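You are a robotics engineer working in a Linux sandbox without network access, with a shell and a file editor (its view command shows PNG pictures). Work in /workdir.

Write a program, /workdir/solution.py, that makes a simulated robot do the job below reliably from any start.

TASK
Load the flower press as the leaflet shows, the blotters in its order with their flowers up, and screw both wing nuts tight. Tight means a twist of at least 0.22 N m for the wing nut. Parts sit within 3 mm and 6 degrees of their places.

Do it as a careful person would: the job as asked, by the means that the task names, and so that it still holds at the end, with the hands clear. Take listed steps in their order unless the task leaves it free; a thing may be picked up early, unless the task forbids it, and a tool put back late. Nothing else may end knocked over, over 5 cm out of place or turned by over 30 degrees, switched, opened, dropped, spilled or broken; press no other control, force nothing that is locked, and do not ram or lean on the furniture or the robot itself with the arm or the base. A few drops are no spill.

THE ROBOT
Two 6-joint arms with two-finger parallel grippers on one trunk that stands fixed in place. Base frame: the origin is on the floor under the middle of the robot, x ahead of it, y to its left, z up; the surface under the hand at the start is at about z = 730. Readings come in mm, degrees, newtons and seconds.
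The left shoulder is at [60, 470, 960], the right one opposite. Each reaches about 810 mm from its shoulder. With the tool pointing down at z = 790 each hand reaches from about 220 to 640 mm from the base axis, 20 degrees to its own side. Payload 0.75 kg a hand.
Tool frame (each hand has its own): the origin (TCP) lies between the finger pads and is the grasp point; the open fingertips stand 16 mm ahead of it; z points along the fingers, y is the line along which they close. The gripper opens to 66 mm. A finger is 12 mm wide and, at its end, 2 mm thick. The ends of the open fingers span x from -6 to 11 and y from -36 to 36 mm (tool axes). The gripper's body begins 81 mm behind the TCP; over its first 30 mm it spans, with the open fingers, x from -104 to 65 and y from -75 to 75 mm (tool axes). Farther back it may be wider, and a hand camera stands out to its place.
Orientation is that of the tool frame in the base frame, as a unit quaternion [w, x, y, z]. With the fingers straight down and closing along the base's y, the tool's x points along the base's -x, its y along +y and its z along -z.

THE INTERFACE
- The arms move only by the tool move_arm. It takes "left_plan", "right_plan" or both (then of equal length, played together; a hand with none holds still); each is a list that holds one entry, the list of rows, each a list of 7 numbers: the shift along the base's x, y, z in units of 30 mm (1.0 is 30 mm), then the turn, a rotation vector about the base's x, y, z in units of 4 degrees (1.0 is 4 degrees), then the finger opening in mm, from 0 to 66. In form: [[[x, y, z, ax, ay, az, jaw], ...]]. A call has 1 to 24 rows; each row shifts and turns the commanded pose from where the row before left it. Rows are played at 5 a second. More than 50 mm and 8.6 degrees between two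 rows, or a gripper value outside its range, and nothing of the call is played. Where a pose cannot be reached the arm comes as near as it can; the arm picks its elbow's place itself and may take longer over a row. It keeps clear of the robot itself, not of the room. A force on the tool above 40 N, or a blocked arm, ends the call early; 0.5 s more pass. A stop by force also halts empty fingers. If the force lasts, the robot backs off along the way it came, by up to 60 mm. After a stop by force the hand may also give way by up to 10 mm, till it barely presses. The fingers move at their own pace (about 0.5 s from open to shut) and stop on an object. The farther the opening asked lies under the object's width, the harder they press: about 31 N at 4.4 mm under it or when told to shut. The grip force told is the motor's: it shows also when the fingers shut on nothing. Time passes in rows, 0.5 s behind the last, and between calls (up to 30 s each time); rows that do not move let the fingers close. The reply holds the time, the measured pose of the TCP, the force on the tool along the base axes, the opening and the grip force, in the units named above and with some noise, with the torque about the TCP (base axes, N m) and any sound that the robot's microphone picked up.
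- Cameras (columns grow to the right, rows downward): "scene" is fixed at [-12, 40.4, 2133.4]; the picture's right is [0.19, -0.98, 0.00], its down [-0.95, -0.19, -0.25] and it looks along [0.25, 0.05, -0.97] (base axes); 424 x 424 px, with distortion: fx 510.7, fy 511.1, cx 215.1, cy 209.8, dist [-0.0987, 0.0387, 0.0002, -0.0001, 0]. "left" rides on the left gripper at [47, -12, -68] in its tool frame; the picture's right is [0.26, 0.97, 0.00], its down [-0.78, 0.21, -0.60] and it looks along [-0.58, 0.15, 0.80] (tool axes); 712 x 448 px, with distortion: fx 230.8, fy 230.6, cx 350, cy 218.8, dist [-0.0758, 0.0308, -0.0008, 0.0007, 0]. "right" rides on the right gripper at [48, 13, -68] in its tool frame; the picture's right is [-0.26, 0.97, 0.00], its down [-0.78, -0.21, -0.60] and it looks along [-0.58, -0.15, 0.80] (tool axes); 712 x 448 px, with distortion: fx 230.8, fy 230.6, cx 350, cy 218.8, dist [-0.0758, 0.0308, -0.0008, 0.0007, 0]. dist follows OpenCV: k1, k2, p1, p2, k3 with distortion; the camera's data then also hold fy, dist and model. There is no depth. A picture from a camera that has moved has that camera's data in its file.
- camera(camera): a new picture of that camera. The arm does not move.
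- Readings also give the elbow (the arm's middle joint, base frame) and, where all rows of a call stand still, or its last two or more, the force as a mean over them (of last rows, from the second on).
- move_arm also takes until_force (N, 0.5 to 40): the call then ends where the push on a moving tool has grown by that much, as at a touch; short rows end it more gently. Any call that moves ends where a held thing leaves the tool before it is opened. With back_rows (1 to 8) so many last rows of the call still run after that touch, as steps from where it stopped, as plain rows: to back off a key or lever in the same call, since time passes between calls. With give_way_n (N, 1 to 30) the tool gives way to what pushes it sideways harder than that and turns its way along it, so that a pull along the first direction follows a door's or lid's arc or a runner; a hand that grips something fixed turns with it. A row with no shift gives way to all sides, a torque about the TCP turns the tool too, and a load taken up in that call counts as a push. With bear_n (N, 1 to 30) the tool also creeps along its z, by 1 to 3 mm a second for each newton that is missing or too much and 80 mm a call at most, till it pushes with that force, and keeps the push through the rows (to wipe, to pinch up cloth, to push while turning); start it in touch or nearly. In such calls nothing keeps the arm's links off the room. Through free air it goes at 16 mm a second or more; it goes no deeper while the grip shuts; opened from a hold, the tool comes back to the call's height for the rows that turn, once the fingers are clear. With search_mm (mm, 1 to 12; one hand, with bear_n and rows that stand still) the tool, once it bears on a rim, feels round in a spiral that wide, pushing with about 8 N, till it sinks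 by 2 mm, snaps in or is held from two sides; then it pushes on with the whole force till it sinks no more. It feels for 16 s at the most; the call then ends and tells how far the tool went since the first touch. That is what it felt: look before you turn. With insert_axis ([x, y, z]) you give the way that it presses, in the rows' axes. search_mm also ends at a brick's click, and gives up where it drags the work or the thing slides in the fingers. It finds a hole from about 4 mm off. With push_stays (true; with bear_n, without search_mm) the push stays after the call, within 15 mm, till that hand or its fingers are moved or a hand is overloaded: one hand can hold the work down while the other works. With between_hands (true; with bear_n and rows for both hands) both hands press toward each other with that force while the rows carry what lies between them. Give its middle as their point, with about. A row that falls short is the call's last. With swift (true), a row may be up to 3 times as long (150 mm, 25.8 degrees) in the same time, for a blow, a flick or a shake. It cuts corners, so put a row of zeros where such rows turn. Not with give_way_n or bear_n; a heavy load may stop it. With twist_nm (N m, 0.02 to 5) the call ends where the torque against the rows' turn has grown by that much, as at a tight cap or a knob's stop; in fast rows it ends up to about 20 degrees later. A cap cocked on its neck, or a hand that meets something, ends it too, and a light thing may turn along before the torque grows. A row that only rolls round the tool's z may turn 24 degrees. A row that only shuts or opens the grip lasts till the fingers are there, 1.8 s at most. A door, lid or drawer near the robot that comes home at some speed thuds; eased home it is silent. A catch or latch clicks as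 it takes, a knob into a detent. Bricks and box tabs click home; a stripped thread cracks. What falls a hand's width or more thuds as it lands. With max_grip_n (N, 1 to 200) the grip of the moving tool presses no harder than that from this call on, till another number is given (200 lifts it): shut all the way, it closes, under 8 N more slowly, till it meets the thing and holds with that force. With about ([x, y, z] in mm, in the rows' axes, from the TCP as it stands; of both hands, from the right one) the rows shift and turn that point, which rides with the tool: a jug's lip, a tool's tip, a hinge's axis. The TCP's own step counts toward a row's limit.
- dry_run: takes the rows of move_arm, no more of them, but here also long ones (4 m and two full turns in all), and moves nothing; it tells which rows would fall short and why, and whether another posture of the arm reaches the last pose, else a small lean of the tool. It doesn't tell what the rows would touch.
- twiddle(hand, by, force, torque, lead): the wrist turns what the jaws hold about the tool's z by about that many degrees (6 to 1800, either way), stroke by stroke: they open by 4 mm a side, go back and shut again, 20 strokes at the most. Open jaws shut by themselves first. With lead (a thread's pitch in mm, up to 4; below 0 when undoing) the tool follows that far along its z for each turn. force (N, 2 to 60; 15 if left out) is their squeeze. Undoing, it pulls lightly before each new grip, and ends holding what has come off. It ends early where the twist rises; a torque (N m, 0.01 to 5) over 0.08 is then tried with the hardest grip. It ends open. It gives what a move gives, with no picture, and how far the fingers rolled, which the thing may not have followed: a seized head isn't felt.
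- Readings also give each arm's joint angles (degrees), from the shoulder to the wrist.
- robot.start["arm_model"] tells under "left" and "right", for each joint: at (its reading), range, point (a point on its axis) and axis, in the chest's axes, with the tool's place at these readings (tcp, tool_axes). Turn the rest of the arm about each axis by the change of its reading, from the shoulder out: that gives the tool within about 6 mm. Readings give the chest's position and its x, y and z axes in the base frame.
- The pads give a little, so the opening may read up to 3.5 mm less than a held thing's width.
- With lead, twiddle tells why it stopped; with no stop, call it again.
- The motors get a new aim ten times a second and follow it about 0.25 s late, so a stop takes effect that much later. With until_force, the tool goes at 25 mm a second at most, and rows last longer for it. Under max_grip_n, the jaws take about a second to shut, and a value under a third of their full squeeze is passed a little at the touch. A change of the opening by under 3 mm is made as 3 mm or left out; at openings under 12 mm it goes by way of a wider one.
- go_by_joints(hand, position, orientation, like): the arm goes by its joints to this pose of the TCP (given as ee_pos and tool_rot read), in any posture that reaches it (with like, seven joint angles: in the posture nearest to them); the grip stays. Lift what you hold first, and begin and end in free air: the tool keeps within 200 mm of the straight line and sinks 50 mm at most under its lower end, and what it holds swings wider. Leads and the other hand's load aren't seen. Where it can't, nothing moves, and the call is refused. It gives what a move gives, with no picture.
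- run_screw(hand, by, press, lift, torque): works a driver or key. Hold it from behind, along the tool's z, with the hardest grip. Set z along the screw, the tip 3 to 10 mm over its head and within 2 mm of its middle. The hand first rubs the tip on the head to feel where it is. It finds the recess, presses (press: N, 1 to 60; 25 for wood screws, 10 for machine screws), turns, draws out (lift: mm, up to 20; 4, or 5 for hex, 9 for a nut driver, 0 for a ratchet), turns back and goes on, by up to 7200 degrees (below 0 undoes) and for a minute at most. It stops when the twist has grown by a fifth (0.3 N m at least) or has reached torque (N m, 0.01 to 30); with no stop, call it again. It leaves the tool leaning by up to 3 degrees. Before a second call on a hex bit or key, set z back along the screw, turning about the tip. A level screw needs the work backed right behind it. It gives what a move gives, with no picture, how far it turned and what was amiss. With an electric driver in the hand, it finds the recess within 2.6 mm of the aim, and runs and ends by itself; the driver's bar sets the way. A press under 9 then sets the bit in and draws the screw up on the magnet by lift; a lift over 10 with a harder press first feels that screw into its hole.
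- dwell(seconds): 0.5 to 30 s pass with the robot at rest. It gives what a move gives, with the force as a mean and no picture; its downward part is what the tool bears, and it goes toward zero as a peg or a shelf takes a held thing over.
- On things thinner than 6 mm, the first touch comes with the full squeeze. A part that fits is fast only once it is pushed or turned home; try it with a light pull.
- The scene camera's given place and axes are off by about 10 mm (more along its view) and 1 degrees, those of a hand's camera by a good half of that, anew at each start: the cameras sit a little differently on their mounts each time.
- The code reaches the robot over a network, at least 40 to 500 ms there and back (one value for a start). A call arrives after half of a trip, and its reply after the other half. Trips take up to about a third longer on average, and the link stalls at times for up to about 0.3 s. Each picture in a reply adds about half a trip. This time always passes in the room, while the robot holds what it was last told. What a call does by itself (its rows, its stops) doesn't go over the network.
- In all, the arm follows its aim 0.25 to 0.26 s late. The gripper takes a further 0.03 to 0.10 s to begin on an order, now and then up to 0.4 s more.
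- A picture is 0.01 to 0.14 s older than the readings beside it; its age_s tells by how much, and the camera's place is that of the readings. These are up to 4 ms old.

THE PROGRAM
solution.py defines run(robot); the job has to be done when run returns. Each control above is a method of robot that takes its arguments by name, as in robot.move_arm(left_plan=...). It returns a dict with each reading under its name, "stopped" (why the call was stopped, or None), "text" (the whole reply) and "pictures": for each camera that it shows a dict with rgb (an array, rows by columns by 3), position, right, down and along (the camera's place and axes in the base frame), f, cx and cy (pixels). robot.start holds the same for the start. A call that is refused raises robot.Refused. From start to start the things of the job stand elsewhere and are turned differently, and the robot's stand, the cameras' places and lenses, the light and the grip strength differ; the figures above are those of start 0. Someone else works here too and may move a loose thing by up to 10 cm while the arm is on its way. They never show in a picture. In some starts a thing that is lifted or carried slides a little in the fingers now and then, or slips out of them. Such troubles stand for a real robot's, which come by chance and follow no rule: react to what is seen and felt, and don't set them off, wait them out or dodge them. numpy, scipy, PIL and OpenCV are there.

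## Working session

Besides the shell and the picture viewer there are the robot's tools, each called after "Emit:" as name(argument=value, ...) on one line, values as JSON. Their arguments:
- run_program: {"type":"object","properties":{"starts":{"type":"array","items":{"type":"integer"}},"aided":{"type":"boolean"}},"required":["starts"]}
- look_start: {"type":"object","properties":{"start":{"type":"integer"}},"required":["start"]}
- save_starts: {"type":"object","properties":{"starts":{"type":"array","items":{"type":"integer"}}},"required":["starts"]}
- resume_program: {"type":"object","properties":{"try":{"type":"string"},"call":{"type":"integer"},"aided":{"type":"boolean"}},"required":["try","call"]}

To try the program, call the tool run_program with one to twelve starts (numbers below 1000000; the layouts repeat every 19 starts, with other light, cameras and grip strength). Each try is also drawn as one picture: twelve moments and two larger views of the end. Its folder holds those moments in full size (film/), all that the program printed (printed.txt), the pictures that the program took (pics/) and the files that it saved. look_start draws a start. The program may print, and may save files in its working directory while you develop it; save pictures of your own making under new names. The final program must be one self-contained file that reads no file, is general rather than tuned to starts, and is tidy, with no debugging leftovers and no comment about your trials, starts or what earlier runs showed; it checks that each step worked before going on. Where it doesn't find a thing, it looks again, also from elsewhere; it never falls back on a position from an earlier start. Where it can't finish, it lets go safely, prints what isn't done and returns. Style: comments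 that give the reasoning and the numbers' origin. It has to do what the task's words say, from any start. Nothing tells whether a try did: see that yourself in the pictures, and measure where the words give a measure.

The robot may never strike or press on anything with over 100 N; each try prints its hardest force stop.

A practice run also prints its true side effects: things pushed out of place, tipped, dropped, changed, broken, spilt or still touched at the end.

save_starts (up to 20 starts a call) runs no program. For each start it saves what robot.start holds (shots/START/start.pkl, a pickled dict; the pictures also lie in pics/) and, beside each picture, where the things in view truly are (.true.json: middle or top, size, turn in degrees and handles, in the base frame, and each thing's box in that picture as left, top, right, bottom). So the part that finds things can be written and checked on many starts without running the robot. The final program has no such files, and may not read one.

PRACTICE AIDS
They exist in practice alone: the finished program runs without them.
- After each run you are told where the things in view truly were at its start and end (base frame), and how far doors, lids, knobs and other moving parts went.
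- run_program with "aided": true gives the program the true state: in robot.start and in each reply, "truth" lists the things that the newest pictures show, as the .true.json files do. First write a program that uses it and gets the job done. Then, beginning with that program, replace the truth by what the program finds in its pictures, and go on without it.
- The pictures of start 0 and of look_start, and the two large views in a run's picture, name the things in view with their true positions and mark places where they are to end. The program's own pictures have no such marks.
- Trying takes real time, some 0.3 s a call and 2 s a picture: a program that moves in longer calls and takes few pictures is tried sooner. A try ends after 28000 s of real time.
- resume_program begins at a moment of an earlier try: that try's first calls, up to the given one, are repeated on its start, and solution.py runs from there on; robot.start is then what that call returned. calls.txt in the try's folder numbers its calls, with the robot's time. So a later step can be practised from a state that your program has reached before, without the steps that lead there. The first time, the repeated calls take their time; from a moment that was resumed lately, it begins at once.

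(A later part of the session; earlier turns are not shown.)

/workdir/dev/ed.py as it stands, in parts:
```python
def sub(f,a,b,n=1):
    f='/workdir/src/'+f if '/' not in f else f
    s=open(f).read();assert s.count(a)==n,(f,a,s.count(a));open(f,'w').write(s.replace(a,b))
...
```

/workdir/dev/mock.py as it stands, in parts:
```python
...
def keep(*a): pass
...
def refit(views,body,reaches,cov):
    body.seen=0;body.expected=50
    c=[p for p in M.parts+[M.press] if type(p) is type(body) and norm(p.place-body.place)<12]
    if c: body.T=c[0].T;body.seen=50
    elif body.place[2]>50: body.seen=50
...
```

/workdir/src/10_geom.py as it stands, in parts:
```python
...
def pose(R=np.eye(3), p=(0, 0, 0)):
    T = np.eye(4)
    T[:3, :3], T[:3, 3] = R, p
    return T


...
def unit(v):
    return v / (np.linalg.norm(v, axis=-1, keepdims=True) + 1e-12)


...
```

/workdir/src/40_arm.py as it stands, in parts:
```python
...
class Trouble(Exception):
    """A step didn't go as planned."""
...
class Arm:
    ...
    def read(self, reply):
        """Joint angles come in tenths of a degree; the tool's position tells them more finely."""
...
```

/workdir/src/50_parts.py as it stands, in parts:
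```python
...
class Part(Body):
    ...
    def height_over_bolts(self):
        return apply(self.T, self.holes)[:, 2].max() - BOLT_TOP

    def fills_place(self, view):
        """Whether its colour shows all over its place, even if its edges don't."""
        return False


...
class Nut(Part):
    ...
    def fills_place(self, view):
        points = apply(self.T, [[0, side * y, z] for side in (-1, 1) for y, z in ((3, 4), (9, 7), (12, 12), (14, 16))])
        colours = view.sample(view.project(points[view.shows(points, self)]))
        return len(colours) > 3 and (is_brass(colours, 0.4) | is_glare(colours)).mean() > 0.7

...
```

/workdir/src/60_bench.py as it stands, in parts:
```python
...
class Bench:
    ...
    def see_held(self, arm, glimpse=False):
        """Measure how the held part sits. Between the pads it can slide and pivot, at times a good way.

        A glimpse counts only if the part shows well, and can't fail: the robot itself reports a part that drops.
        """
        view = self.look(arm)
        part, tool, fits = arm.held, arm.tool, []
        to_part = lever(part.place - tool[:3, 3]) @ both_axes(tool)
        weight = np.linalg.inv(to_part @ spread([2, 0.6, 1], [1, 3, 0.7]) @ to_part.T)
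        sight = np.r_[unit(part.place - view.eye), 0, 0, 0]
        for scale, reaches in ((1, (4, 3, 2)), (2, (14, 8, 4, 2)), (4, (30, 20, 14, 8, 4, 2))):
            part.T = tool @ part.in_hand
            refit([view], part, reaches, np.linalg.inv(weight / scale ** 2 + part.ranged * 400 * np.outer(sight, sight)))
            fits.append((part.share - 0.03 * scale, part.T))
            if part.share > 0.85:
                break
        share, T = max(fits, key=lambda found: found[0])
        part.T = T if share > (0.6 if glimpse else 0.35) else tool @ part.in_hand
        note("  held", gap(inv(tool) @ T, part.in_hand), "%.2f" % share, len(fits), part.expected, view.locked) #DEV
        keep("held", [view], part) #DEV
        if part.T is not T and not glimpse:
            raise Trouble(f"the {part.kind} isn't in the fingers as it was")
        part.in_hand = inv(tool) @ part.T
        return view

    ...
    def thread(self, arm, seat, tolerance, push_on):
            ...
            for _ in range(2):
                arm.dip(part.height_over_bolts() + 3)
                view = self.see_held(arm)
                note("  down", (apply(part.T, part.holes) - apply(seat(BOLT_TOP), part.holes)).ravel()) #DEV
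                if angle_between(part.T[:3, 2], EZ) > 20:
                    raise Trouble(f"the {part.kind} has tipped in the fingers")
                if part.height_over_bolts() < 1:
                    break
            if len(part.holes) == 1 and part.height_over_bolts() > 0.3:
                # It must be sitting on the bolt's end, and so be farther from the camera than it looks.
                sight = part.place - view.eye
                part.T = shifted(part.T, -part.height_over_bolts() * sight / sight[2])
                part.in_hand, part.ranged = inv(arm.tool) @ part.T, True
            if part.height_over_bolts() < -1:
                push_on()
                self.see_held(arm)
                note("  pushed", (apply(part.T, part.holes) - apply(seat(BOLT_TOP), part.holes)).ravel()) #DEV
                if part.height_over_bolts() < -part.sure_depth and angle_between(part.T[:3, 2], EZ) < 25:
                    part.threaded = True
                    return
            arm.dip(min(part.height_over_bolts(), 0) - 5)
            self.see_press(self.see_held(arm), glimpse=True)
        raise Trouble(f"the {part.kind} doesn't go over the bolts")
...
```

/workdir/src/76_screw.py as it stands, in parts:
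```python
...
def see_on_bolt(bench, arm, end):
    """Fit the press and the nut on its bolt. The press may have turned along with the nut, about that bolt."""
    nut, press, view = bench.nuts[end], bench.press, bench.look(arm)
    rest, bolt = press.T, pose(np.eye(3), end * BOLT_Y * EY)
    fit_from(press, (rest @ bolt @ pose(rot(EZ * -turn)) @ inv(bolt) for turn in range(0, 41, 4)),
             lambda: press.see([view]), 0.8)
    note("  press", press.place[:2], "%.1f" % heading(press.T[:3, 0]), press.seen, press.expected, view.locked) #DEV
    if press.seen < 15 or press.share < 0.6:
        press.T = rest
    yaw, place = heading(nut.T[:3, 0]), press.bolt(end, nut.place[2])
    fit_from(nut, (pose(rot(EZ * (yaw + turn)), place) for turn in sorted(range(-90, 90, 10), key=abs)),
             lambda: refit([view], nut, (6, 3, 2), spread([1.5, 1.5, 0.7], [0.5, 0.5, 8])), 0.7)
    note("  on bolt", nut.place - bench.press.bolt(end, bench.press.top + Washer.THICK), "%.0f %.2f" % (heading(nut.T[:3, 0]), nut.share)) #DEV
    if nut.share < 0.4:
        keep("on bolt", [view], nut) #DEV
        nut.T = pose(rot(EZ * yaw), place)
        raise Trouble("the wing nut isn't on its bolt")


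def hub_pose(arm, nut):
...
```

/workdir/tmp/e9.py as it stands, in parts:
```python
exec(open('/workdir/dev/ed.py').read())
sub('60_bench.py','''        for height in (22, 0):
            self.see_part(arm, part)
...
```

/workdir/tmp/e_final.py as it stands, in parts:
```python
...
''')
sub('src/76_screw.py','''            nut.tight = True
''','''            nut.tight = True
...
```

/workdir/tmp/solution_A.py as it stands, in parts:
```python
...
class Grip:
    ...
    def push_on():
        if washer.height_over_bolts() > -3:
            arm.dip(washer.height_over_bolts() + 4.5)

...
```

```bash
cd /workdir; cat src/50_parts.py src/00_doc.py
```

```text
# ---------------------------------------------------------------- the parts
# Their sizes were measured in the hand cameras' pictures.

SHEET_HALF = np.array([26.0, 90.0])
THICKNESS = {"card": 4.0, "white blotter": 3.4, "pink blotter": 3.4, "blue blotter": 3.4, "top board": 12.0}
ENDS = (1, -1)  # of the press: left and right
BOLT_Y = 76.0  # bolts and holes lie this far from the middle; 6 mm bolts in 8 mm holes
BOLT_TOP = 70.0
THREAD_TOP = 64.0  # above it the bolts are plain
BASE_HALF = np.array([39.8, 104.7])
BASE_TOP = 17.5
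BASE_SIDES = (4.0, 15.4)  # it stands on feet, and its top edges are rounded
NUT_MIDDLE = np.array([0, 0, 9.0])


def own_axes(T, cov):
    """A covariance given along a body's own axes, in the mat's."""
    return both_axes(T) @ cov @ both_axes(T).T


def covers(T, half, points):
    """Which points lie over a rectangle with this pose."""
    return (abs(apply(inv(T), points)[..., :2]) < half).all(-1)


def at_rim(place):
    return abs((abs(place[:2]) - MAT_HALF).max()) < 22


class Press(Body):
    """The base with its bolts and what is stacked on it. Origin on the mat under its middle, y along it."""

    def __init__(self, T):
        super().__init__(T)
        self.top = BASE_TOP

    def edges(self, eye):
        return box_outline("solid", BASE_HALF, *BASE_SIDES, eye, 4)

    def see(self, views, reaches=(10, 5, 2)):
        refit(views, self, reaches, spread([3, 3, 0.05], [0.03, 0.03, 2]))

    def stack(self):
        return apply(self.T, box_corners(SHEET_HALF, 0, self.top))

    def bolt(self, end, height=BOLT_TOP):
        return apply(self.T, [0, end * BOLT_Y, height])

    def bolts(self, nuts=()):
        """As obstacles, with wing nuts at some of the ends."""
        boxes = {True: box_corners((18, 18), 0, BOLT_TOP + 15), False: box_corners((5, 5), 0, BOLT_TOP)}
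        return [apply(self.T, boxes[end in nuts] + end * BOLT_Y * EY) for end in ENDS]

    def solids(self, nuts=()):
        return [apply(self.T, box_corners(BASE_HALF, 0, BASE_TOP)), self.stack(), *self.bolts(nuts)]


class Part(Body):
    """Something to put on the bolts. It is made of convex solids, and its holes are given by their lower ends."""

    kind = solids = holes = None
    in_hand = None  # its pose in the frame of the tool that holds it
    origin = grip = None  # its pose before it was taken, and how it was taken
    threaded = False  # whether it has gone over the bolts
    ranged = False  # whether, in the fingers, its distance from the camera is known better than its size tells it
    sure_depth = 2.8  # below the bolts' ends; by then it is sure to be on them

    def extent(self):
        points = np.vstack(self.solids)
        return box(*np.transpose([points.min(0), points.max(0)]))

    def corners(self):
        return apply(self.T, self.extent())

    def height_over_bolts(self):
        return apply(self.T, self.holes)[:, 2].max() - BOLT_TOP

    def fills_place(self, view):
        """Whether its colour shows all over its place, even if its edges don't."""
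        return False


class Sheet(Part):
    """A card, a blotter or the top board. Origin in the middle of its underside, y along it."""

    holes = np.array([[0, -BOLT_Y, 0], [0, BOLT_Y, 0]])
    sure_depth = 4.0

    def __init__(self, kind, T):
        super().__init__(T)
        self.kind, self.thick = kind, THICKNESS[kind]
        self.solids = [box_corners(SHEET_HALF, 0, self.thick)]

    def edges(self, eye):
        on_green = self.in_hand is None and self.place[2] < BASE_TOP
        return box_outline("solid" if on_green else "any", SHEET_HALF, 0, self.thick, eye, 4)

    def see(self, views):
        refit(views, self, (10, 5, 3, 2), own_axes(self.T, spread([4, 4, 3], [0.5, 0.7, 3])))


class Washer(Part):
    """Origin in the middle of its underside; y along the bar that it lies on."""

    kind = "washer"
    ranged = True  # from the height that it lay at; a pixel of glare on its rim looks like 1.5 mm nearer
    RADIUS, THICK = 11.0, 3.0
    solids = [cylinder(RADIUS, 0, THICK)]
    holes = np.zeros((1, 3))

    def edges(self, eye):
        """Its top face alone, amid the chamfers: the sides mirror what is round them."""
        kind, points, tangents, outward = circle("steel", 2.6 * EZ, 3.5, 12)
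        return [circle("steel", 2.5 * EZ, 10.75, 40), (kind, points, tangents, -outward)]

    def see(self, views):
        refit(views, self, (10, 6, 3, 2), spread([4, 4, 0.3], 0.5))


class Nut(Part):
    """Origin in the middle of the hub's foot, z along the thread towards the wings, y from wing to wing."""

    kind = "wing nut"
    WING = [(5.6, 1.3), (10.7, 3.0), (17.6, 12.2), (17.1, 17.8), (15.6, 19.4), (13.0, 19.8), (10.9, 18.9), (5.7, 8.7)]
    holes = np.zeros((1, 3))

    def __init__(self, T):
        super().__init__(T)
        wings = [[[face, side * y, z] for y, z in self.WING for face in (-1.8, 1.8)] for side in (-1, 1)]
        self.solids = [cylinder(7, 0, 8.7), *np.array(wings)]
        self.seated = self.tight = False  # on its washer
        self.free_twists = [0.05]  # N m, as read while it turned freely; the first is what friction usually shows

    @property
    def stands(self):
        return self.T[2, 2] > 0.97

    def edges(self, eye):
        return silhouette("brass", self.solids, eye, 1.5)

    def see(self, views):
        """Follow it in one view, which tells too little of its tilt."""
        refit(views, self, (6, 4, 3, 2), spread([3, 3, 0.3], [0.5, 0.5, 5]))

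    def fills_place(self, view):
        points = apply(self.T, [[0, side * y, z] for side in (-1, 1) for y, z in ((3, 4), (9, 7), (12, 12), (14, 16))])
        colours = view.sample(view.project(points[view.shows(points, self)]))
        return len(colours) > 3 and (is_brass(colours, 0.4) | is_glare(colours)).mean() > 0.7

    def fit_resting(self, views, turn):
        """Fit it as resting on the mat or the table: a picture tells distance poorly, but the floor does."""
        for reaches in ((6, 4), (3,), (2,)):
            corners, sight = apply(self.T, np.vstack(self.solids)), self.place - views[-1].eye
            self.T = shifted(self.T, -(corners[:, 2] - floor_at(corners, -2)).min() * sight / sight[2])
            refit(views, self, reaches, spread([4, 4, 0.2], 0) + turn)


def nut_attitude(yaw, pitch, roll):
    """A nut with its wings towards yaw and raised by pitch: 0 on its side, 90 standing."""
    return rot(EZ * yaw) @ rot(EY * -pitch) @ rot(EX * roll) @ np.array([[0.0, 0, 1], [0, -1, 0], [1, 0, 0]])


# Which pixels may belong to a nut. White paper passes for glare, and wood in deep shade is as yellow as 0.35.
BRASS_TESTS = (lambda c: is_brass(c) | is_glare(c), lambda c: is_brass(c, 0.3) | is_glare(c),
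               lambda c: is_brass(c) | is_glint(c))


def brass_patch(view, place, test):
    """The pixels of the patch of brass nearest a place, or None."""
    scale = view.focal[0] / norm(place - view.eye)  # pixels a millimetre
    mask = cv2.morphologyEx(np.uint8(test(view.smooth)), cv2.MORPH_OPEN, np.ones((3, 3)))
    _, labels, stats, centres = cv2.connectedComponentsWithStats(cv2.dilate(mask, np.ones((5, 5))))
    areas = stats[:, cv2.CC_STAT_AREA] / scale ** 2
    distances = np.linalg.norm(centres - view.project(place), axis=1) / scale
    distances[(areas < 100) | (areas > 1200)] = np.inf
    return np.argwhere((labels == distances.argmin()) & (mask > 0))[:, ::-1] if distances.min() < 25 else None


def recognise_nut(views, place):
    """The nut near a place, however it lies, from close views; None if there is none."""
    nuts, tried = [], []
    for test in BRASS_TESTS:
        patches = [(view, brass_patch(view, place, test)) for view in views]
        patches = [(view, pixels) for view, pixels in patches if pixels is not None]
        sizes = [len(pixels) for _, pixels in patches]
        if patches and sizes not in tried:
            tried.append(sizes)
            nuts.append(nut_in_patches(views, patches, place))
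            if nuts[-1].share > 0.75:
                break
    return max((nut for nut in nuts if nut.share > 0.5), key=lambda nut: nut.share, default=None)


def nut_in_patches(views, patches, place):
    """The nut that best explains some patches of brass, each given as (view, pixels).

    On a flat top it stands, lies rolled by up to 16 degrees with one wing down, or is tipped by 25 degrees
    with both down; against an edge it may lean any way, even upside down. Attitudes are ranked by how
    their outline covers the brass, and the best are fitted.
    """
    middle = np.mean([view.ground(pixels.mean(0), place[2]) for view, pixels in patches], 0)

    def overlap(nut):
        total = 0
        for view, pixels in patches:
            drawn = np.zeros((200, 200), np.uint8)
            for solid in nut.solids:
                outline = view.project(apply(nut.T, solid)) - pixels.mean(0) + 100
                cv2.fillConvexPoly(drawn, cv2.convexHull(np.int32(outline.round())), 1)
            moments = cv2.moments(drawn)
            centre = np.array([moments["m10"], moments["m01"]]) / max(moments["m00"], 1)
            columns, rows = np.clip(np.round(pixels - pixels.mean(0) + centre), 0, 199).astype(int).T
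            shared = drawn[rows, columns].sum()
            total += shared / (len(pixels) + moments["m00"] - shared)
        return total

    def best_of(leans, count, turn):
        nuts = [Nut(pose(R, middle - R @ NUT_MIDDLE)) for pitch, roll in leans
                for R in (nut_attitude(yaw, pitch, roll) for yaw in range(0, 180 if abs(pitch) == 90 else 360, 15))]
        nuts = sorted(nuts, key=overlap, reverse=True)[:count]
        for nut in nuts:
            nut.fit_resting(views, turn(nut))
        return max(nuts, key=lambda nut: nut.seen)

    # From above, a pitch looks much like a shift; so it is held to what can rest, where that is known.
    rolled = best_of([(0, -16), (0, 0), (0, 16)], 4, lambda nut: own_axes(nut.T, spread(0, [8, 1, 8])))
    level = best_of([(-25, 0), (90, 0)], 3, lambda nut: spread(0, [0.5, 0.5, 8]))
    nut = max(rolled, level, key=lambda nut: nut.seen)
    if at_rim(middle) or nut.share < 0.65:
        leans = [*product((-70, -45, -20, 0, 20, 45, 70), (-20, 0, 20)), (-90, 0)]
        leaning = best_of(leans, 10, lambda nut: spread(0, 8))
        nut = leaning if leaning.share > nut.share + 0.08 else nut
    return nut


def sheet_kind(colour_at):
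    """Which sheet shows at a place, if any; colour_at gives the colours at points of the sheet's frame.

    Its print tells more than its paper, which bright light bleaches: red petals on the pink blotter,
    yellow ones on the blue, lavender on the white, a brown sprig on the top board and nothing on a card.
    """
    along = np.arange(-44, 45, 2.0)[:, None] * EY
    margins = np.array([colour_at(along + x * EX) for x in (-22, 22)])
    middle = np.array([colour_at(along + x * EX) for x in range(-14, 15, 2)])
    paper = np.median(margins, (0, 1))
    shade = (middle / (margins.min(0) + 1)).min(-1)  # print is darker than both margins; a shadow falls on one too
    sheet_kind.dbg=((shade < 0.8).any(0).mean(),paper) #DEV
    if greenness(paper) > 0.12:
        return None
    if (shade < 0.8).any(0).mean() < 0.25:
        return "card" if blueness(paper) < 0.75 else None  # or else it is a blotter with its flowers down
    red, green, blue = middle.reshape(-1, 3)[shade.argsort(None)[:40]].mean(0)
    if green < 0.52 * red:
        return "pink blotter"
    if blue > 0.75 * red:
        return "white blotter"
    return "blue blotter" if blueness(paper) > 0.92 else "top board"


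"""Load the flower press as its leaflet shows, and screw both wing nuts tight.

The arms are soft and their readings are off by millimetres and degrees, while the holes have a millimetre of
play. So nothing is done by the readings alone: every hand picture is locked on the grid of the cutting mat,
which calibrates the arm, and the parts are found by fitting their outlines to edges in those pictures.

1. Look over the mat with both hand cameras, and read the blotters' order from the leaflet.
2. Thread cards, blotters and the top board on the bolts, one by one and print side up; then the washers.
3. Stand each wing nut up, set it on its bolt, run both down by strokes of the wrist, and tighten them.
4. Slide the press back if it has shifted, and take the hands away.

Each step checks its result in a picture or by the twist. After a mishap (a part has been moved, or has slipped)
the hands are freed, the whole mat is looked over again from other viewpoints, and the step is taken up anew.
"""
```

```bash
cd /workdir; cat > tmp/e1.py <<'EOF'
exec(open('dev/ed.py').read())
sub('50_parts.py','''    sure_depth = 2.8  # below the bolts' ends; by then it is sure to be on them
''','''    rim_height = 0.3  # over the bolts' ends: the most that it measures while it sits on them
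    entry_depth = 1.0  # below the bolts' ends; by then it is in line with them and may be pushed on
    sure_depth = 2.8  # by then it is sure to be on them
''')
sub('50_parts.py','''    holes = np.zeros((1, 3))

    def __init__(self, T):
        super().__init__(T)
        wings''','''    holes = np.zeros((1, 3))
    rim_height, entry_depth = 0.9, 0.4  # its bore is so tight that it sinks only as it turns

    def __init__(self, T):
        super().__init__(T)
        wings''')
sub('60_bench.py','part.height_over_bolts() > 0.3:','part.height_over_bolts() > part.rim_height:')
sub('60_bench.py','if part.height_over_bolts() < -1:\n                push_on()','if part.height_over_bolts() < -part.entry_depth:\n                push_on()')
sub('60_bench.py','''            refit([view], part, reaches, np.linalg.inv(weight / scale ** 2 + part.ranged * 400 * np.outer(sight, sight)))
''','''            refit([view], part, reaches, np.linalg.inv(weight / scale ** 2 + ranging))
''')
sub('60_bench.py','''        sight = np.r_[unit(part.place - view.eye), 0, 0, 0]
''','''        sight = np.r_[unit(part.place - view.eye), 0, 0, 0]
        ranging = part.ranged * 400 * np.outer(sight, sight)  # holds its distance to 0.05 mm
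''')
sub('76_screw.py','''    if nut.share < 0.4:
        keep("on bolt", [view], nut) #DEV
        nut.T = pose(rot(EZ * yaw), place)
        raise Trouble("the wing nut isn't on its bolt")
''','''    if nut.share < 0.4:
        keep("on bolt", [view], nut) #DEV
        nut.T = pose(rot(EZ * yaw), place)
        if not nut.fills_place(view):
            raise Trouble("the wing nut isn't on its bolt")
''')
EOF
python3 tmp/e1.py && ./build.sh && grep -n 'note\b\|keep(\|DEV\|dbg' solution.py; awk 'length>120' solution.py; python3 -m pyflakes solution.py 2>&1 | head; cat > tmp/undef.py <<'EOF'
import dis,builtins,importlib.util,types
spec=importlib.util.spec_from_file_location('s','/workdir/solution.py');m=importlib.util.module_from_spec(spec);spec.loader.exec_module(m)
code=compile(open('/workdir/solution.py').read(),'s','exec')
def walk(c):
    for i in dis.get_instructions(c):
        if i.opname=='LOAD_GLOBAL' and not hasattr(m,i.argval) and not hasattr(builtins,i.argval): print('undefined',i.argval,c.co_name)
    for k in c.co_consts:
        if isinstance(k,types.CodeType): walk(k)
walk(code);print('checked')
EOF
python3 tmp/undef.py
```

```text
2463 solution.py
python3.13: No module named pyflakes
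checked
```

```bash
cd /workdir; cat src/40_arm.py; diff tmp/solution_A.py solution.py | head -300
```

```text
# ---------------------------------------------------------------- moving an arm

OPEN = 66.0
MAX_STRETCH = 588.0  # of 606 mm from shoulder to wrist; a straighter elbow is too soft and too jumpy
SPARE = np.array([6, 1.5, 6, 6, 6, 6])  # degrees kept from the joints' ends; the shoulder's limits a far, low reach
GIVE = 0.25  # degrees by which the shoulder and the elbow yield to a newton metre
PLATFORM = box((-300, 178), (-700, 700), (600, 835))  # the robot's own, as dry_run tells it, in the base frame


class Trouble(Exception):
    """A step didn't go as planned."""


class OutOfReach(Trouble):
    """The robot has cut a move short, to keep in its range or clear of itself."""


class Arm:
    """One arm, moved in the mat's frame; its aim leads each joint by what friction will hold back."""

    def __init__(self, robot, hand, base):
        start = robot.start
        self.robot, self.hand = robot, hand
        self.side = 1 if hand == "left" else -1
        self.chain = Chain(start, hand)
        self.nominal_mount = inv(self.chain.tool) @ View(start["pictures"][hand]).T
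        self.mount_samples = []
        self.calibration = Calibration(self.chain, base, self.nominal_mount, MOUNT_DOUBT)
        self.calibrated = False
        self.base = base  # the calibration's, corrected to agree with the newest picture
        self.command = pose(DOWN, start[f"{hand}_ee_pos"])
        self.jaw, self.squeeze = OPEN, None
        self.held = None
        self.adrift = True  # whether the robot's commanded pose may differ from self.command
        self.read(start)

    # ---- where it is

    def read(self, reply):
        """Joint angles come in tenths of a degree; the tool's position tells them more finely."""
        q = np.array(reply[f"{self.hand}_joint angles"], float)[self.chain.used]
        T, jacobian = self.chain.forward(q)
        J = jacobian[:3]
        self.q = q + J.T @ np.linalg.solve(J @ J.T + 4 * np.eye(3), reply[f"{self.hand}_ee_pos"] - T[:3, 3])
        self.opening = float(reply[f"{self.hand}_opening"])
        self.reply = reply

    def tool_at(self, q):
        return self.base @ self.chain.forward(q + self.calibration.offsets)[0]

    @property
    def tool(self):
        return self.tool_at(self.q)

    @property
    def jacobian(self):
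        return both_axes(self.base) @ self.chain.forward(self.q + self.calibration.offsets)[1]

    @property
    def shoulder(self):
        return apply(self.base, self.chain.shoulder)

    def joints_for(self, T):
        return self.chain.inverse(inv(self.base) @ T) - self.calibration.offsets

    def wound(self, T=None):
        """How far the last joint is wound back from its middle, now or in a pose; screwing in unwinds it."""
        return self.chain.spin * (self.q if T is None else self.joints_for(T))[5]

    def stretch(self, T):
        return self.chain.stretch(inv(self.base) @ T)

    def reaches(self, T, stretch=MAX_STRETCH):
        """Whether a pose lies well within the arm's range, with the wrist bent clear of its singularity."""
        q = self.joints_for(T)
        low, high = self.chain.limits.T
        return bool(self.stretch(T) < stretch and q[4] > 15 and (q > low + SPARE).all() and (q < high - SPARE).all())

    # ---- moving

    def send(self, rows, **options):
        """Play rows. Returns why they ended early, or None."""
        for k in range(0, len(rows), 24):
            plan = [[float(value) for value in row] for row in rows[k:k + 24]]
            reply = self.robot.move_arm(**{f"{self.hand}_plan": [plan]}, **options)
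            self.read(reply)
            self.jaw = plan[-1][6]
            why = reply["stopped"] or ("out of reach" if "out of reach" in reply["text"] else None)
            if why:  # the robot then starts afresh from where the arm is
                self.command, self.adrift = self.chain.forward(self.q)[0], True
                return why
        return None

    def restate(self):
        """Tell the robot the commanded pose outright: rows are relative, and a stop shifts their origin."""
        like = np.zeros(7)
        like[self.chain.used] = self.q
        self.read(self.robot.go_by_joints(hand=self.hand, position=self.command[:3, 3].tolist(),
                                          orientation=to_quaternion(self.command[:3, :3]), like=like.tolist()))
        self.adrift = False

    def rows_to(self, aim, jaw):
        """Rows that take the command to these joint angles; one may go 50 mm and 8.6 degrees."""
        target = self.chain.forward(aim)[0]
        step, self.command = gap(target, self.command), target
        pieces = int(max(norm(step[:3]) / 48, norm(step[3:]) / 8.4)) + 1
        return [[*(step[:3] / 30 / pieces), *(step[3:] / 4 / pieces), self.jaw if jaw is None else jaw]] * pieces

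    def lag(self, q, travel):
        """By how many degrees each joint trails its aim after this much travel one way.

        That is its sag under the arm's weight, and its play, which friction gives it; both were fitted to
        commands against readings, and grow with the levers. An idle joint is aimed amid its play, where it sticks.
        """
        T, jacobian = self.chain.forward(q)
        reach = norm((apply(T, self.chain.wrist_in_tool) - self.chain.shoulder)[:2])
        sag = np.array([0, -0.00237 * reach, -0.0015 * abs(np.degrees(jacobian[2, 2])), 0, 0, 0])
        play = np.array([0.13, 0.00175 * reach, 0.42, 0.19, 0.19, 0.19])
        return sag + play * np.clip(travel / 0.08, -1, 1)

    def follow(self, path, jaw=None):
        """Take the joints along a path, a row for each point."""
        rows, travel, last = [], np.zeros(6), self.q
        for q in path:
            travel, last = np.where(travel * (q - last) >= 0, travel, 0) + q - last, q
            rows += self.rows_to(q + self.lag(q, travel), jaw)
        why = self.send(rows)
        if why:
            raise (OutOfReach if why == "out of reach" else Trouble)(f"the {self.hand} arm was stopped: {why}")

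    def eased(self, q, end, speed):
        """The shares of the way from q to end that rows reach, easing in and out, at up to speed mm a row."""
        stages = [self.tool_at(q + share * (end - q)) for share in np.linspace(0, 1, 5)]
        steps = [gap(a, b) for a, b in zip(stages, stages[1:])]
        count = int(1.5 * sum(max(norm(step[:3]) / speed, norm(step[3:]) / 8) for step in steps)) + 2
        s = np.arange(1, count + 1) / count
        return s * s * (3 - 2 * s)

    def line(self, q, goal, speed=40):
        """A path that takes the TCP straight to a pose. Turning as the joints would keeps the wrist in its range."""
        here, end = self.tool_at(q)[:3, 3], self.joints_for(goal)
        return [self.joints_for(pose(self.tool_at(q + k * (end - q))[:3, :3], here + k * (goal[:3, 3] - here)))
                for k in self.eased(q, end, speed)]

    def swing(self, q, end, bow):
        """A path that turns the joints evenly, and so never leaves the reach; midway it bows up and in by bow mm."""
        middle = self.tool_at((q + end) / 2)
        inward = unit((self.shoulder - middle[:3, 3]) * [1, 1, 0])
        aside = self.joints_for(shifted(middle, bow * (EZ + 0.6 * inward))) - (q + end) / 2
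        return [q + k * (end - q) + 4 * k * (1 - k) * aside for k in self.eased(q, end, 45)]

    def move(self, *goals, speed=40, jaw=None):
        """Move straight to each pose in turn."""
        path = [self.q]
        for goal in goals:
            path += self.line(path[-1], goal, speed)
        self.follow(path[1:], jaw)

    def settle(self, goal, tolerance, at=None, tries=8, dipping=False):
        """Correct from the readings till the tool is within a tolerance (mm and degrees, six values).

        The tolerance holds at the point at, which rides with the tool. Every move lands about
        a millimetre off at random, so a fine tolerance takes a few tries. With dipping, an error
        along the arc of dip() counts as one of height alone.
        """
        scale = lever(np.zeros(3) if at is None else at - goal[:3, 3])
        if dipping:
            arc = scale @ self.jacobian[:, 1]
            scale = scale - np.outer(arc * [1, 1, 0, 1, 1, 1] / arc[2], scale[2])
        scale = scale / np.array(tolerance)[:, None]
        for _ in range(tries):
            error = scale @ gap(goal, self.tool)
            if norm(error) < 1:
                return
            jacobian = scale @ self.jacobian
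            turn = np.linalg.solve(jacobian.T @ jacobian + np.eye(6), jacobian.T @ error)
            self.follow([self.q + k * turn for k in ((0.5, 0.85, 1) if norm(turn) > 0.8 else (1,))])

    def lowered(self, q, depth):
        """These joint angles with the shoulder turned so that the tool is so much lower."""
        return q - np.eye(6)[1] * depth / self.chain.forward(q + self.calibration.offsets)[1][2, 1]

    def above(self, T, height):
        """The pose from which dip(height) leads to T."""
        return self.tool_at(self.lowered(self.joints_for(T), -height))

    def dip(self, depth):
        """Lower the tool by the shoulder alone: friction holds the other joints, so the aim stays true."""
        count = int(abs(depth) / 2) + 2
        self.follow([self.lowered(self.q, depth * (k + 1) / count) for k in range(count)])

    def bearing(self, push):
        """Rows that press straight down with about so many newtons. With none, each joint's aim lies amid its play."""
        down = -self.jacobian[2] * [0, 1, 1, 0, 0, 0]
        aim = self.q + self.lag(self.q, down * (push > 0)) + GIVE * push * np.degrees(down) / 1000
        return self.rows_to((aim + self.chain.inverse(self.command)) / 2, None) + self.rows_to(aim, None)

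    def bear(self, push):
        self.send(self.bearing(push))

    def roll(self, angle, pace, **options):
        """Turn about the tool's own axis, at up to pace degrees a row. Returns why it ended early, or None."""
        count = int(abs(angle) / pace) + 1
        axis, self.command = self.command[:3, 2], self.command @ pose(rot(EZ * angle))
        return self.send([[0, 0, 0, *(axis * angle / count / 4), self.jaw]] * count, **options)

    def grip(self, jaw, squeeze=None):
        """Open or shut the fingers, pressing with no more than squeeze newtons.

        The arm first stops pushing: a joint on the verge of slipping would be set off by the jolt.
        """
        options = {} if squeeze in (None, self.squeeze) else {"max_grip_n": squeeze}
        self.squeeze = squeeze or self.squeeze
        self.send(self.bearing(0) + [[0, 0, 0, 0, 0, 0, jaw]], **options)

    # ---- looking

    def snapshot(self):
        return self.robot.camera(camera=self.hand)["pictures"][self.hand]

    def still_snapshot(self):
        """A picture at rest. It also tells the mount that the robot reckons with: that links a
        picture's pose to joint angles, which the camera's reply doesn't give."""
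        self.send([[0, 0, 0, 0, 0, 0, self.jaw]] * 3)
        picture = self.snapshot()
        self.mount_samples.append(inv(self.chain.forward(self.q)[0]) @ View(picture).T)
        mean = np.mean(self.mount_samples, 0)
        self.nominal_mount = pose(nearest_rotation(mean[:3, :3]), mean[:3, 3])
        return picture

    def locate(self, picture, doubt=UNMODELLED):
        """A picture as a view, locked on the mat if its grid shows; also its joint angles, and what it tells."""
        view, calibration = View(picture), self.calibration
        q = self.chain.inverse(view.T @ inv(self.nominal_mount))
        view.T, jacobian = calibration.camera(q)
        view.cov = jacobian @ calibration.cov @ jacobian.T + doubt
        tool = view.T @ inv(calibration.mount)
        for side in (-1, 1):
            view.add_screen(apply(tool, finger_outline(side, self.opening, 80)))
        view.add_screen(apply(calibration.base, PLATFORM[1::2]))  # its top
        if self.held:
            self.held.T = tool @ self.held.in_hand
            view.add_screen(self.held.corners(), self.held)
        return view, q, lock_on_mat(view)

    def look(self, picture=None):
        """A new view; it also corrects the arm's idea of itself."""
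        view, q, information = self.locate(picture or self.snapshot())
        view.locked = information is not None
        if view.locked:
            self.calibration.add([(q, view.T, information)])
        self.base = view.T @ inv(self.chain.forward(q + self.calibration.offsets)[0] @ self.calibration.mount)
        if picture is None:
            self.q = q
        if self.held:
            self.held.T = self.tool @ self.held.in_hand
        return view

    def calibrate(self, pictures):
        """Start the calibration from pictures of the mat taken with open, empty fingers.

        The guess for the base may be 70 mm off, and a lock reaches some 40; so guesses round it are tried too.
        """
        base, mount = self.base, measure_mount(pictures, self.opening, self.nominal_mount)
        for shift in [np.zeros(3), *(45 * ring(8))]:
            self.calibration = Calibration(self.chain, shifted(base, shift), *mount)
            if sum(self.look(picture).locked for picture in pictures) >= len(pictures) / 2:
                break
        else:
            self.base, self.calibration = base, Calibration(self.chain, base, *mount)
            raise Trouble(f"the {self.hand} camera doesn't find the mat")
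        # The first locks had little to go by: do each again, loosely tied to what all of them gave.
        again = [found for found in (self.locate(picture, spread(1.5, 0.5)) for picture in pictures)
                 if found[2] is not None]
        self.calibration.sightings = []
        self.calibration.add([(q, view.T, information) for view, q, information in again])
        self.base, self.calibrated = self.calibration.base, True
        return [view for view, _, _ in again]

    def viewpoint(self, target, distance, yaw=0.0):
        """A pose with the target in the clear upper part of the picture, as upright as the reach allows."""
        away = unit((target - self.shoulder) * [1, 1, 0])
        sight = rot(EY * -12) @ EZ  # in the tool's frame; the fingertips hide what lies beyond 30 degrees
        for lean in range(0, 61, 3):
            R = rot(np.cross(away, EZ) * lean) @ rot(EZ * yaw) @ DOWN
            T = pose(R, target - R @ (self.calibration.mount[:3, 3] + distance * sight))
            if self.reaches(T, MAX_STRETCH - 15):
                return T
        return None


153,154c153,154
< def is_brass(c):
<     return (blueness(c) < 0.45) & (c[..., 0] > c[..., 1])
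---
> def is_brass(c, bluest=0.45):
>     return (blueness(c) < bluest) & (c[..., 0] > c[..., 1])
161a162,166
> def is_glare(c):
>     """A wing that mirrors the lamp squarely overexposes all three colours."""
>     return is_glint(c) | (c.min(-1) > 225)
> 
> 
170c175
<     "brass": lambda a, b: np.where(is_glint(a), a[..., 1] > b[..., 1] + 35,
---
>     "brass": lambda a, b: np.where(is_glare(a), a[..., 1] > b[..., 1] + 35,
706a712,715
> class OutOfReach(Trouble):
>     """The robot has cut a move short, to keep in its range or clear of itself."""
> 
> 
818c827
<             raise Trouble(f"the {self.hand} arm was stopped: {why}")
---
>             raise (OutOfReach if why == "out of reach" else Trouble)(f"the {self.hand} arm was stopped: {why}")
1124c1133,1136
<     sure_depth = 2.8  # below the bolts' ends; by then it is sure to be on them
---
>     ranged = False  # whether, in the fingers, its distance from the camera is known better than its size tells it
>     rim_height = 0.3  # over the bolts' ends: the most that it measures while it sits on them
>     entry_depth = 1.0  # below the bolts' ends; by then it is in line with them and may be pushed on
>     sure_depth = 2.8  # by then it is sure to be on them
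1135a1148,1151
>     def fills_place(self, view):
>         """Whether its colour shows all over its place, even if its edges don't."""
>         return False
> 
1159a1176
>     ranged = True  # from the height that it lay at; a pixel of glare on its rim looks like 1.5 mm nearer
1178a1196
>     rim_height, entry_depth = 0.9, 0.4  # its bore is so tight that it sinks only as it turns
1197a1216,1220
>     def fills_place(self, view):
>         points = apply(self.T, [[0, side * y, z] for side in (-1, 1) for y, z in ((3, 4), (9, 7), (12, 12), (14, 16))])
>         colours = view.sample(view.project(points[view.shows(points, self)]))
>         return len(colours) > 3 and (is_brass(colours, 0.4) | is_glare(colours)).mean() > 0.7
> 
1211c1234,1239
< def brass_patch(view, place):
---
> # Which pixels may belong to a nut. White paper passes for glare, and wood in deep shade is as yellow as 0.35.
> BRASS_TESTS = (lambda c: is_brass(c) | is_glare(c), lambda c: is_brass(c, 0.3) | is_glare(c),
>                lambda c: is_brass(c) | is_glint(c))
> 
> 
> def brass_patch(view, place, test):
1214c1242
<     mask = cv2.morphologyEx(np.uint8(is_brass(view.smooth) | is_glint(view.smooth)), cv2.MORPH_OPEN, np.ones((3, 3)))
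---
>     mask = cv2.morphologyEx(np.uint8(test(view.smooth)), cv2.MORPH_OPEN, np.ones((3, 3)))
1223c1251,1266
<     """The nut near a place, however it lies, from close views; None if there is none.
---
>     """The nut near a place, however it lies, from close views; None if there is none."""
>     nuts, tried = [], []
>     for test in BRASS_TESTS:
>         patches = [(view, brass_patch(view, place, test)) for view in views]
>         patches = [(view, pixels) for view, pixels in patches if pixels is not None]
>         sizes = [len(pixels) for _, pixels in patches]
>         if patches and sizes not in tried:
>             tried.append(sizes)
>             nuts.append(nut_in_patches(views, patches, place))
>             if nuts[-1].share > 0.75:
>                 break
>     return max((nut for nut in nuts if nut.share > 0.5), key=lambda nut: nut.share, default=None)
> 
> 
> def nut_in_patches(views, patches, place):
>     """The nut that best explains some patches of brass, each given as (view, pixels).
1229,1231d1271
<     patches = [(view, pixels) for view in views for pixels in [brass_patch(view, place)] if pixels is not None]
<     if not patches:
<         return None
1264c1304
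<     return nut if nut.share > 0.5 else None
---
>     return nut
1485,1486c1525,1534
<         """Go up, over everything on the mat, and straight down to a pose in free air."""
<         start, end = aloft(arm.tool, arm.held), aloft(goal, arm.held)
---
>         """Go to a pose in free air. If the robot finds the way too close to itself, go higher."""
>         try:
>             self.pass_over(arm, goal, jaw, 0)
>         except OutOfReach:
>             self.pass_over(arm, goal, jaw, 50)
> 
>     def pass_over(self, arm, goal, jaw, extra):
>         """Go up, over everything on the mat with extra millimetres to spare, and straight down."""
>         start, end = (aloft(T, arm.held) for T in (arm.tool, goal))
>         start, end = (shifted(T, extra * EZ) if arm.reaches(shifted(T, extra * EZ)) else T for T in (start, end))
1578c1626,1627
<             if part.expected >= 32 and not glimpse:  # over half of a nut or a washer is in view
---
>             # With 32 samples, over half of a nut or a washer is in view. Deep shade may still drown its edges.
>             if part.expected >= 32 and not glimpse and not part.fills_place(view):
1588a1638,1640
>         weight = np.linalg.inv(to_part @ spread([2, 0.6, 1], [1, 3, 0.7]) @ to_part.T)
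>         sight = np.r_[unit(part.place - view.eye), 0, 0, 0]
>         ranging = part.ranged * 400 * np.outer(sight, sight)  # holds its distance to 0.05 mm
1591c1643
<             refit([view], part, reaches, scale ** 2 * to_part @ spread([2, 0.6, 1], [1, 3, 0.7]) @ to_part.T)
---
>             refit([view], part, reaches, np.linalg.inv(weight / scale ** 2 + ranging))
1632c1684
<             self.see_part(arm, part)
---
>             self.see_part(arm, part, glimpse=not height and at_rim(part.place))  # from low down, the rim may hide it
1691c1743,1745
<                 self.see_held(arm)
---
>                 view = self.see_held(arm)
>                 if angle_between(part.T[:3, 2], EZ) > 20:
>                     raise Trouble(f"the {part.kind} has tipped in the fingers")
1694c1748,1753
<             if part.height_over_bolts() < -1:
---
>             if len(part.holes) == 1 and part.height_over_bolts() > part.rim_height:
>                 # It must be sitting on the bolt's end, and so be farther from the camera than it looks.
>                 sight = part.place - view.eye
>                 part.T = shifted(part.T, -part.height_over_bolts() * sight / sight[2])
>                 part.in_hand, part.ranged = inv(arm.tool) @ part.T, True
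>             if part.height_over_bolts() < -part.entry_depth:
1697c1756
<                 if part.height_over_bolts() < -part.sure_depth:
---
>                 if part.height_over_bolts() < -part.sure_depth and angle_between(part.T[:3, 2], EZ) < 25:
1709c1768,1771
<                 if arm.opening > 1 and not arm.held.threaded:
---
>                 part = arm.held
>                 if arm.opening > 1 and not part.threaded:
>                     # One that has tipped is put down with the hand as it was taken; the floor then rights it.
>                     as_taken = part.origin @ part.grip.T @ part.in_hand
1711c1773
<                         self.set_down(arm, arm.held.origin)
---
>                         self.set_down(arm, part.origin if norm(gap(as_taken, part.origin)[3:]) < 20 else as_taken)
2104a2167,2168
>     # Glare and shade depend on the viewpoint, so later attempts differ.
>     farther, aside = 20 * (bench.attempt // 3), (0, 20, -20)[bench.attempt % 3]
2106c2170
<         T = arm.viewpoint(place, distance, yaw * arm.side)
---
>         T = arm.viewpoint(place, distance + farther, (yaw + aside) * arm.side)
2109c2173,2176
<             bench.travel(arm, T if off_platform(arm, T, OPEN) else shifted(T, 20 * EZ), OPEN)
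---
>             try:
>                 bench.travel(arm, T if off_platform(arm, T, OPEN) else shifted(T, 20 * EZ), OPEN)
>             except OutOfReach:  # close to its own shoulder; the view from where it has got to may still do
>                 pass
2186c2253
<     board, options = bench.layers[-1], []
---
>     options = []
2207c2274
<         raise Trouble(f"the fingers missed the {board.kind}")
---
>         raise Trouble("the fingers missed the top board")
2236c2303,2306
<     """Bring the press back to where it stood at the start, if the way is free; screwing also shifts it a little."""
---
>     """Bring the press back to where it stood at the start; screwing also shifts it a little.
> 
>     All loose things are on its bolts by now, so the way that it came is still free.
>     """
2238,2242c2308,2313
<     if sweep_is_bare(bench, bench.press_home):
<         for _ in range(3):
<             astray = gap(bench.press_home, bench.press.T)
<             if norm(astray[:2]) < 2 and abs(astray[5]) < 1.5:
<                 return
---
>     for slides_left in (3, 2, 1, 0):
>         astray = gap(bench.press_home, bench.press.T)
>         slack = 1 if slides_left else 2
>         if norm(astray[:2]) < 2 * slack and abs(astray[5]) < 1.5 * slack:
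>             return
>         if slides_left:
2243a2315
>     raise Trouble("the press doesn't stay in its place")
2269c2341,2342
<         raise Trouble("the wing nut isn't on its bolt")
---
>         if not nut.fills_place(view):
>             raise Trouble("the wing nut isn't on its bolt")
```

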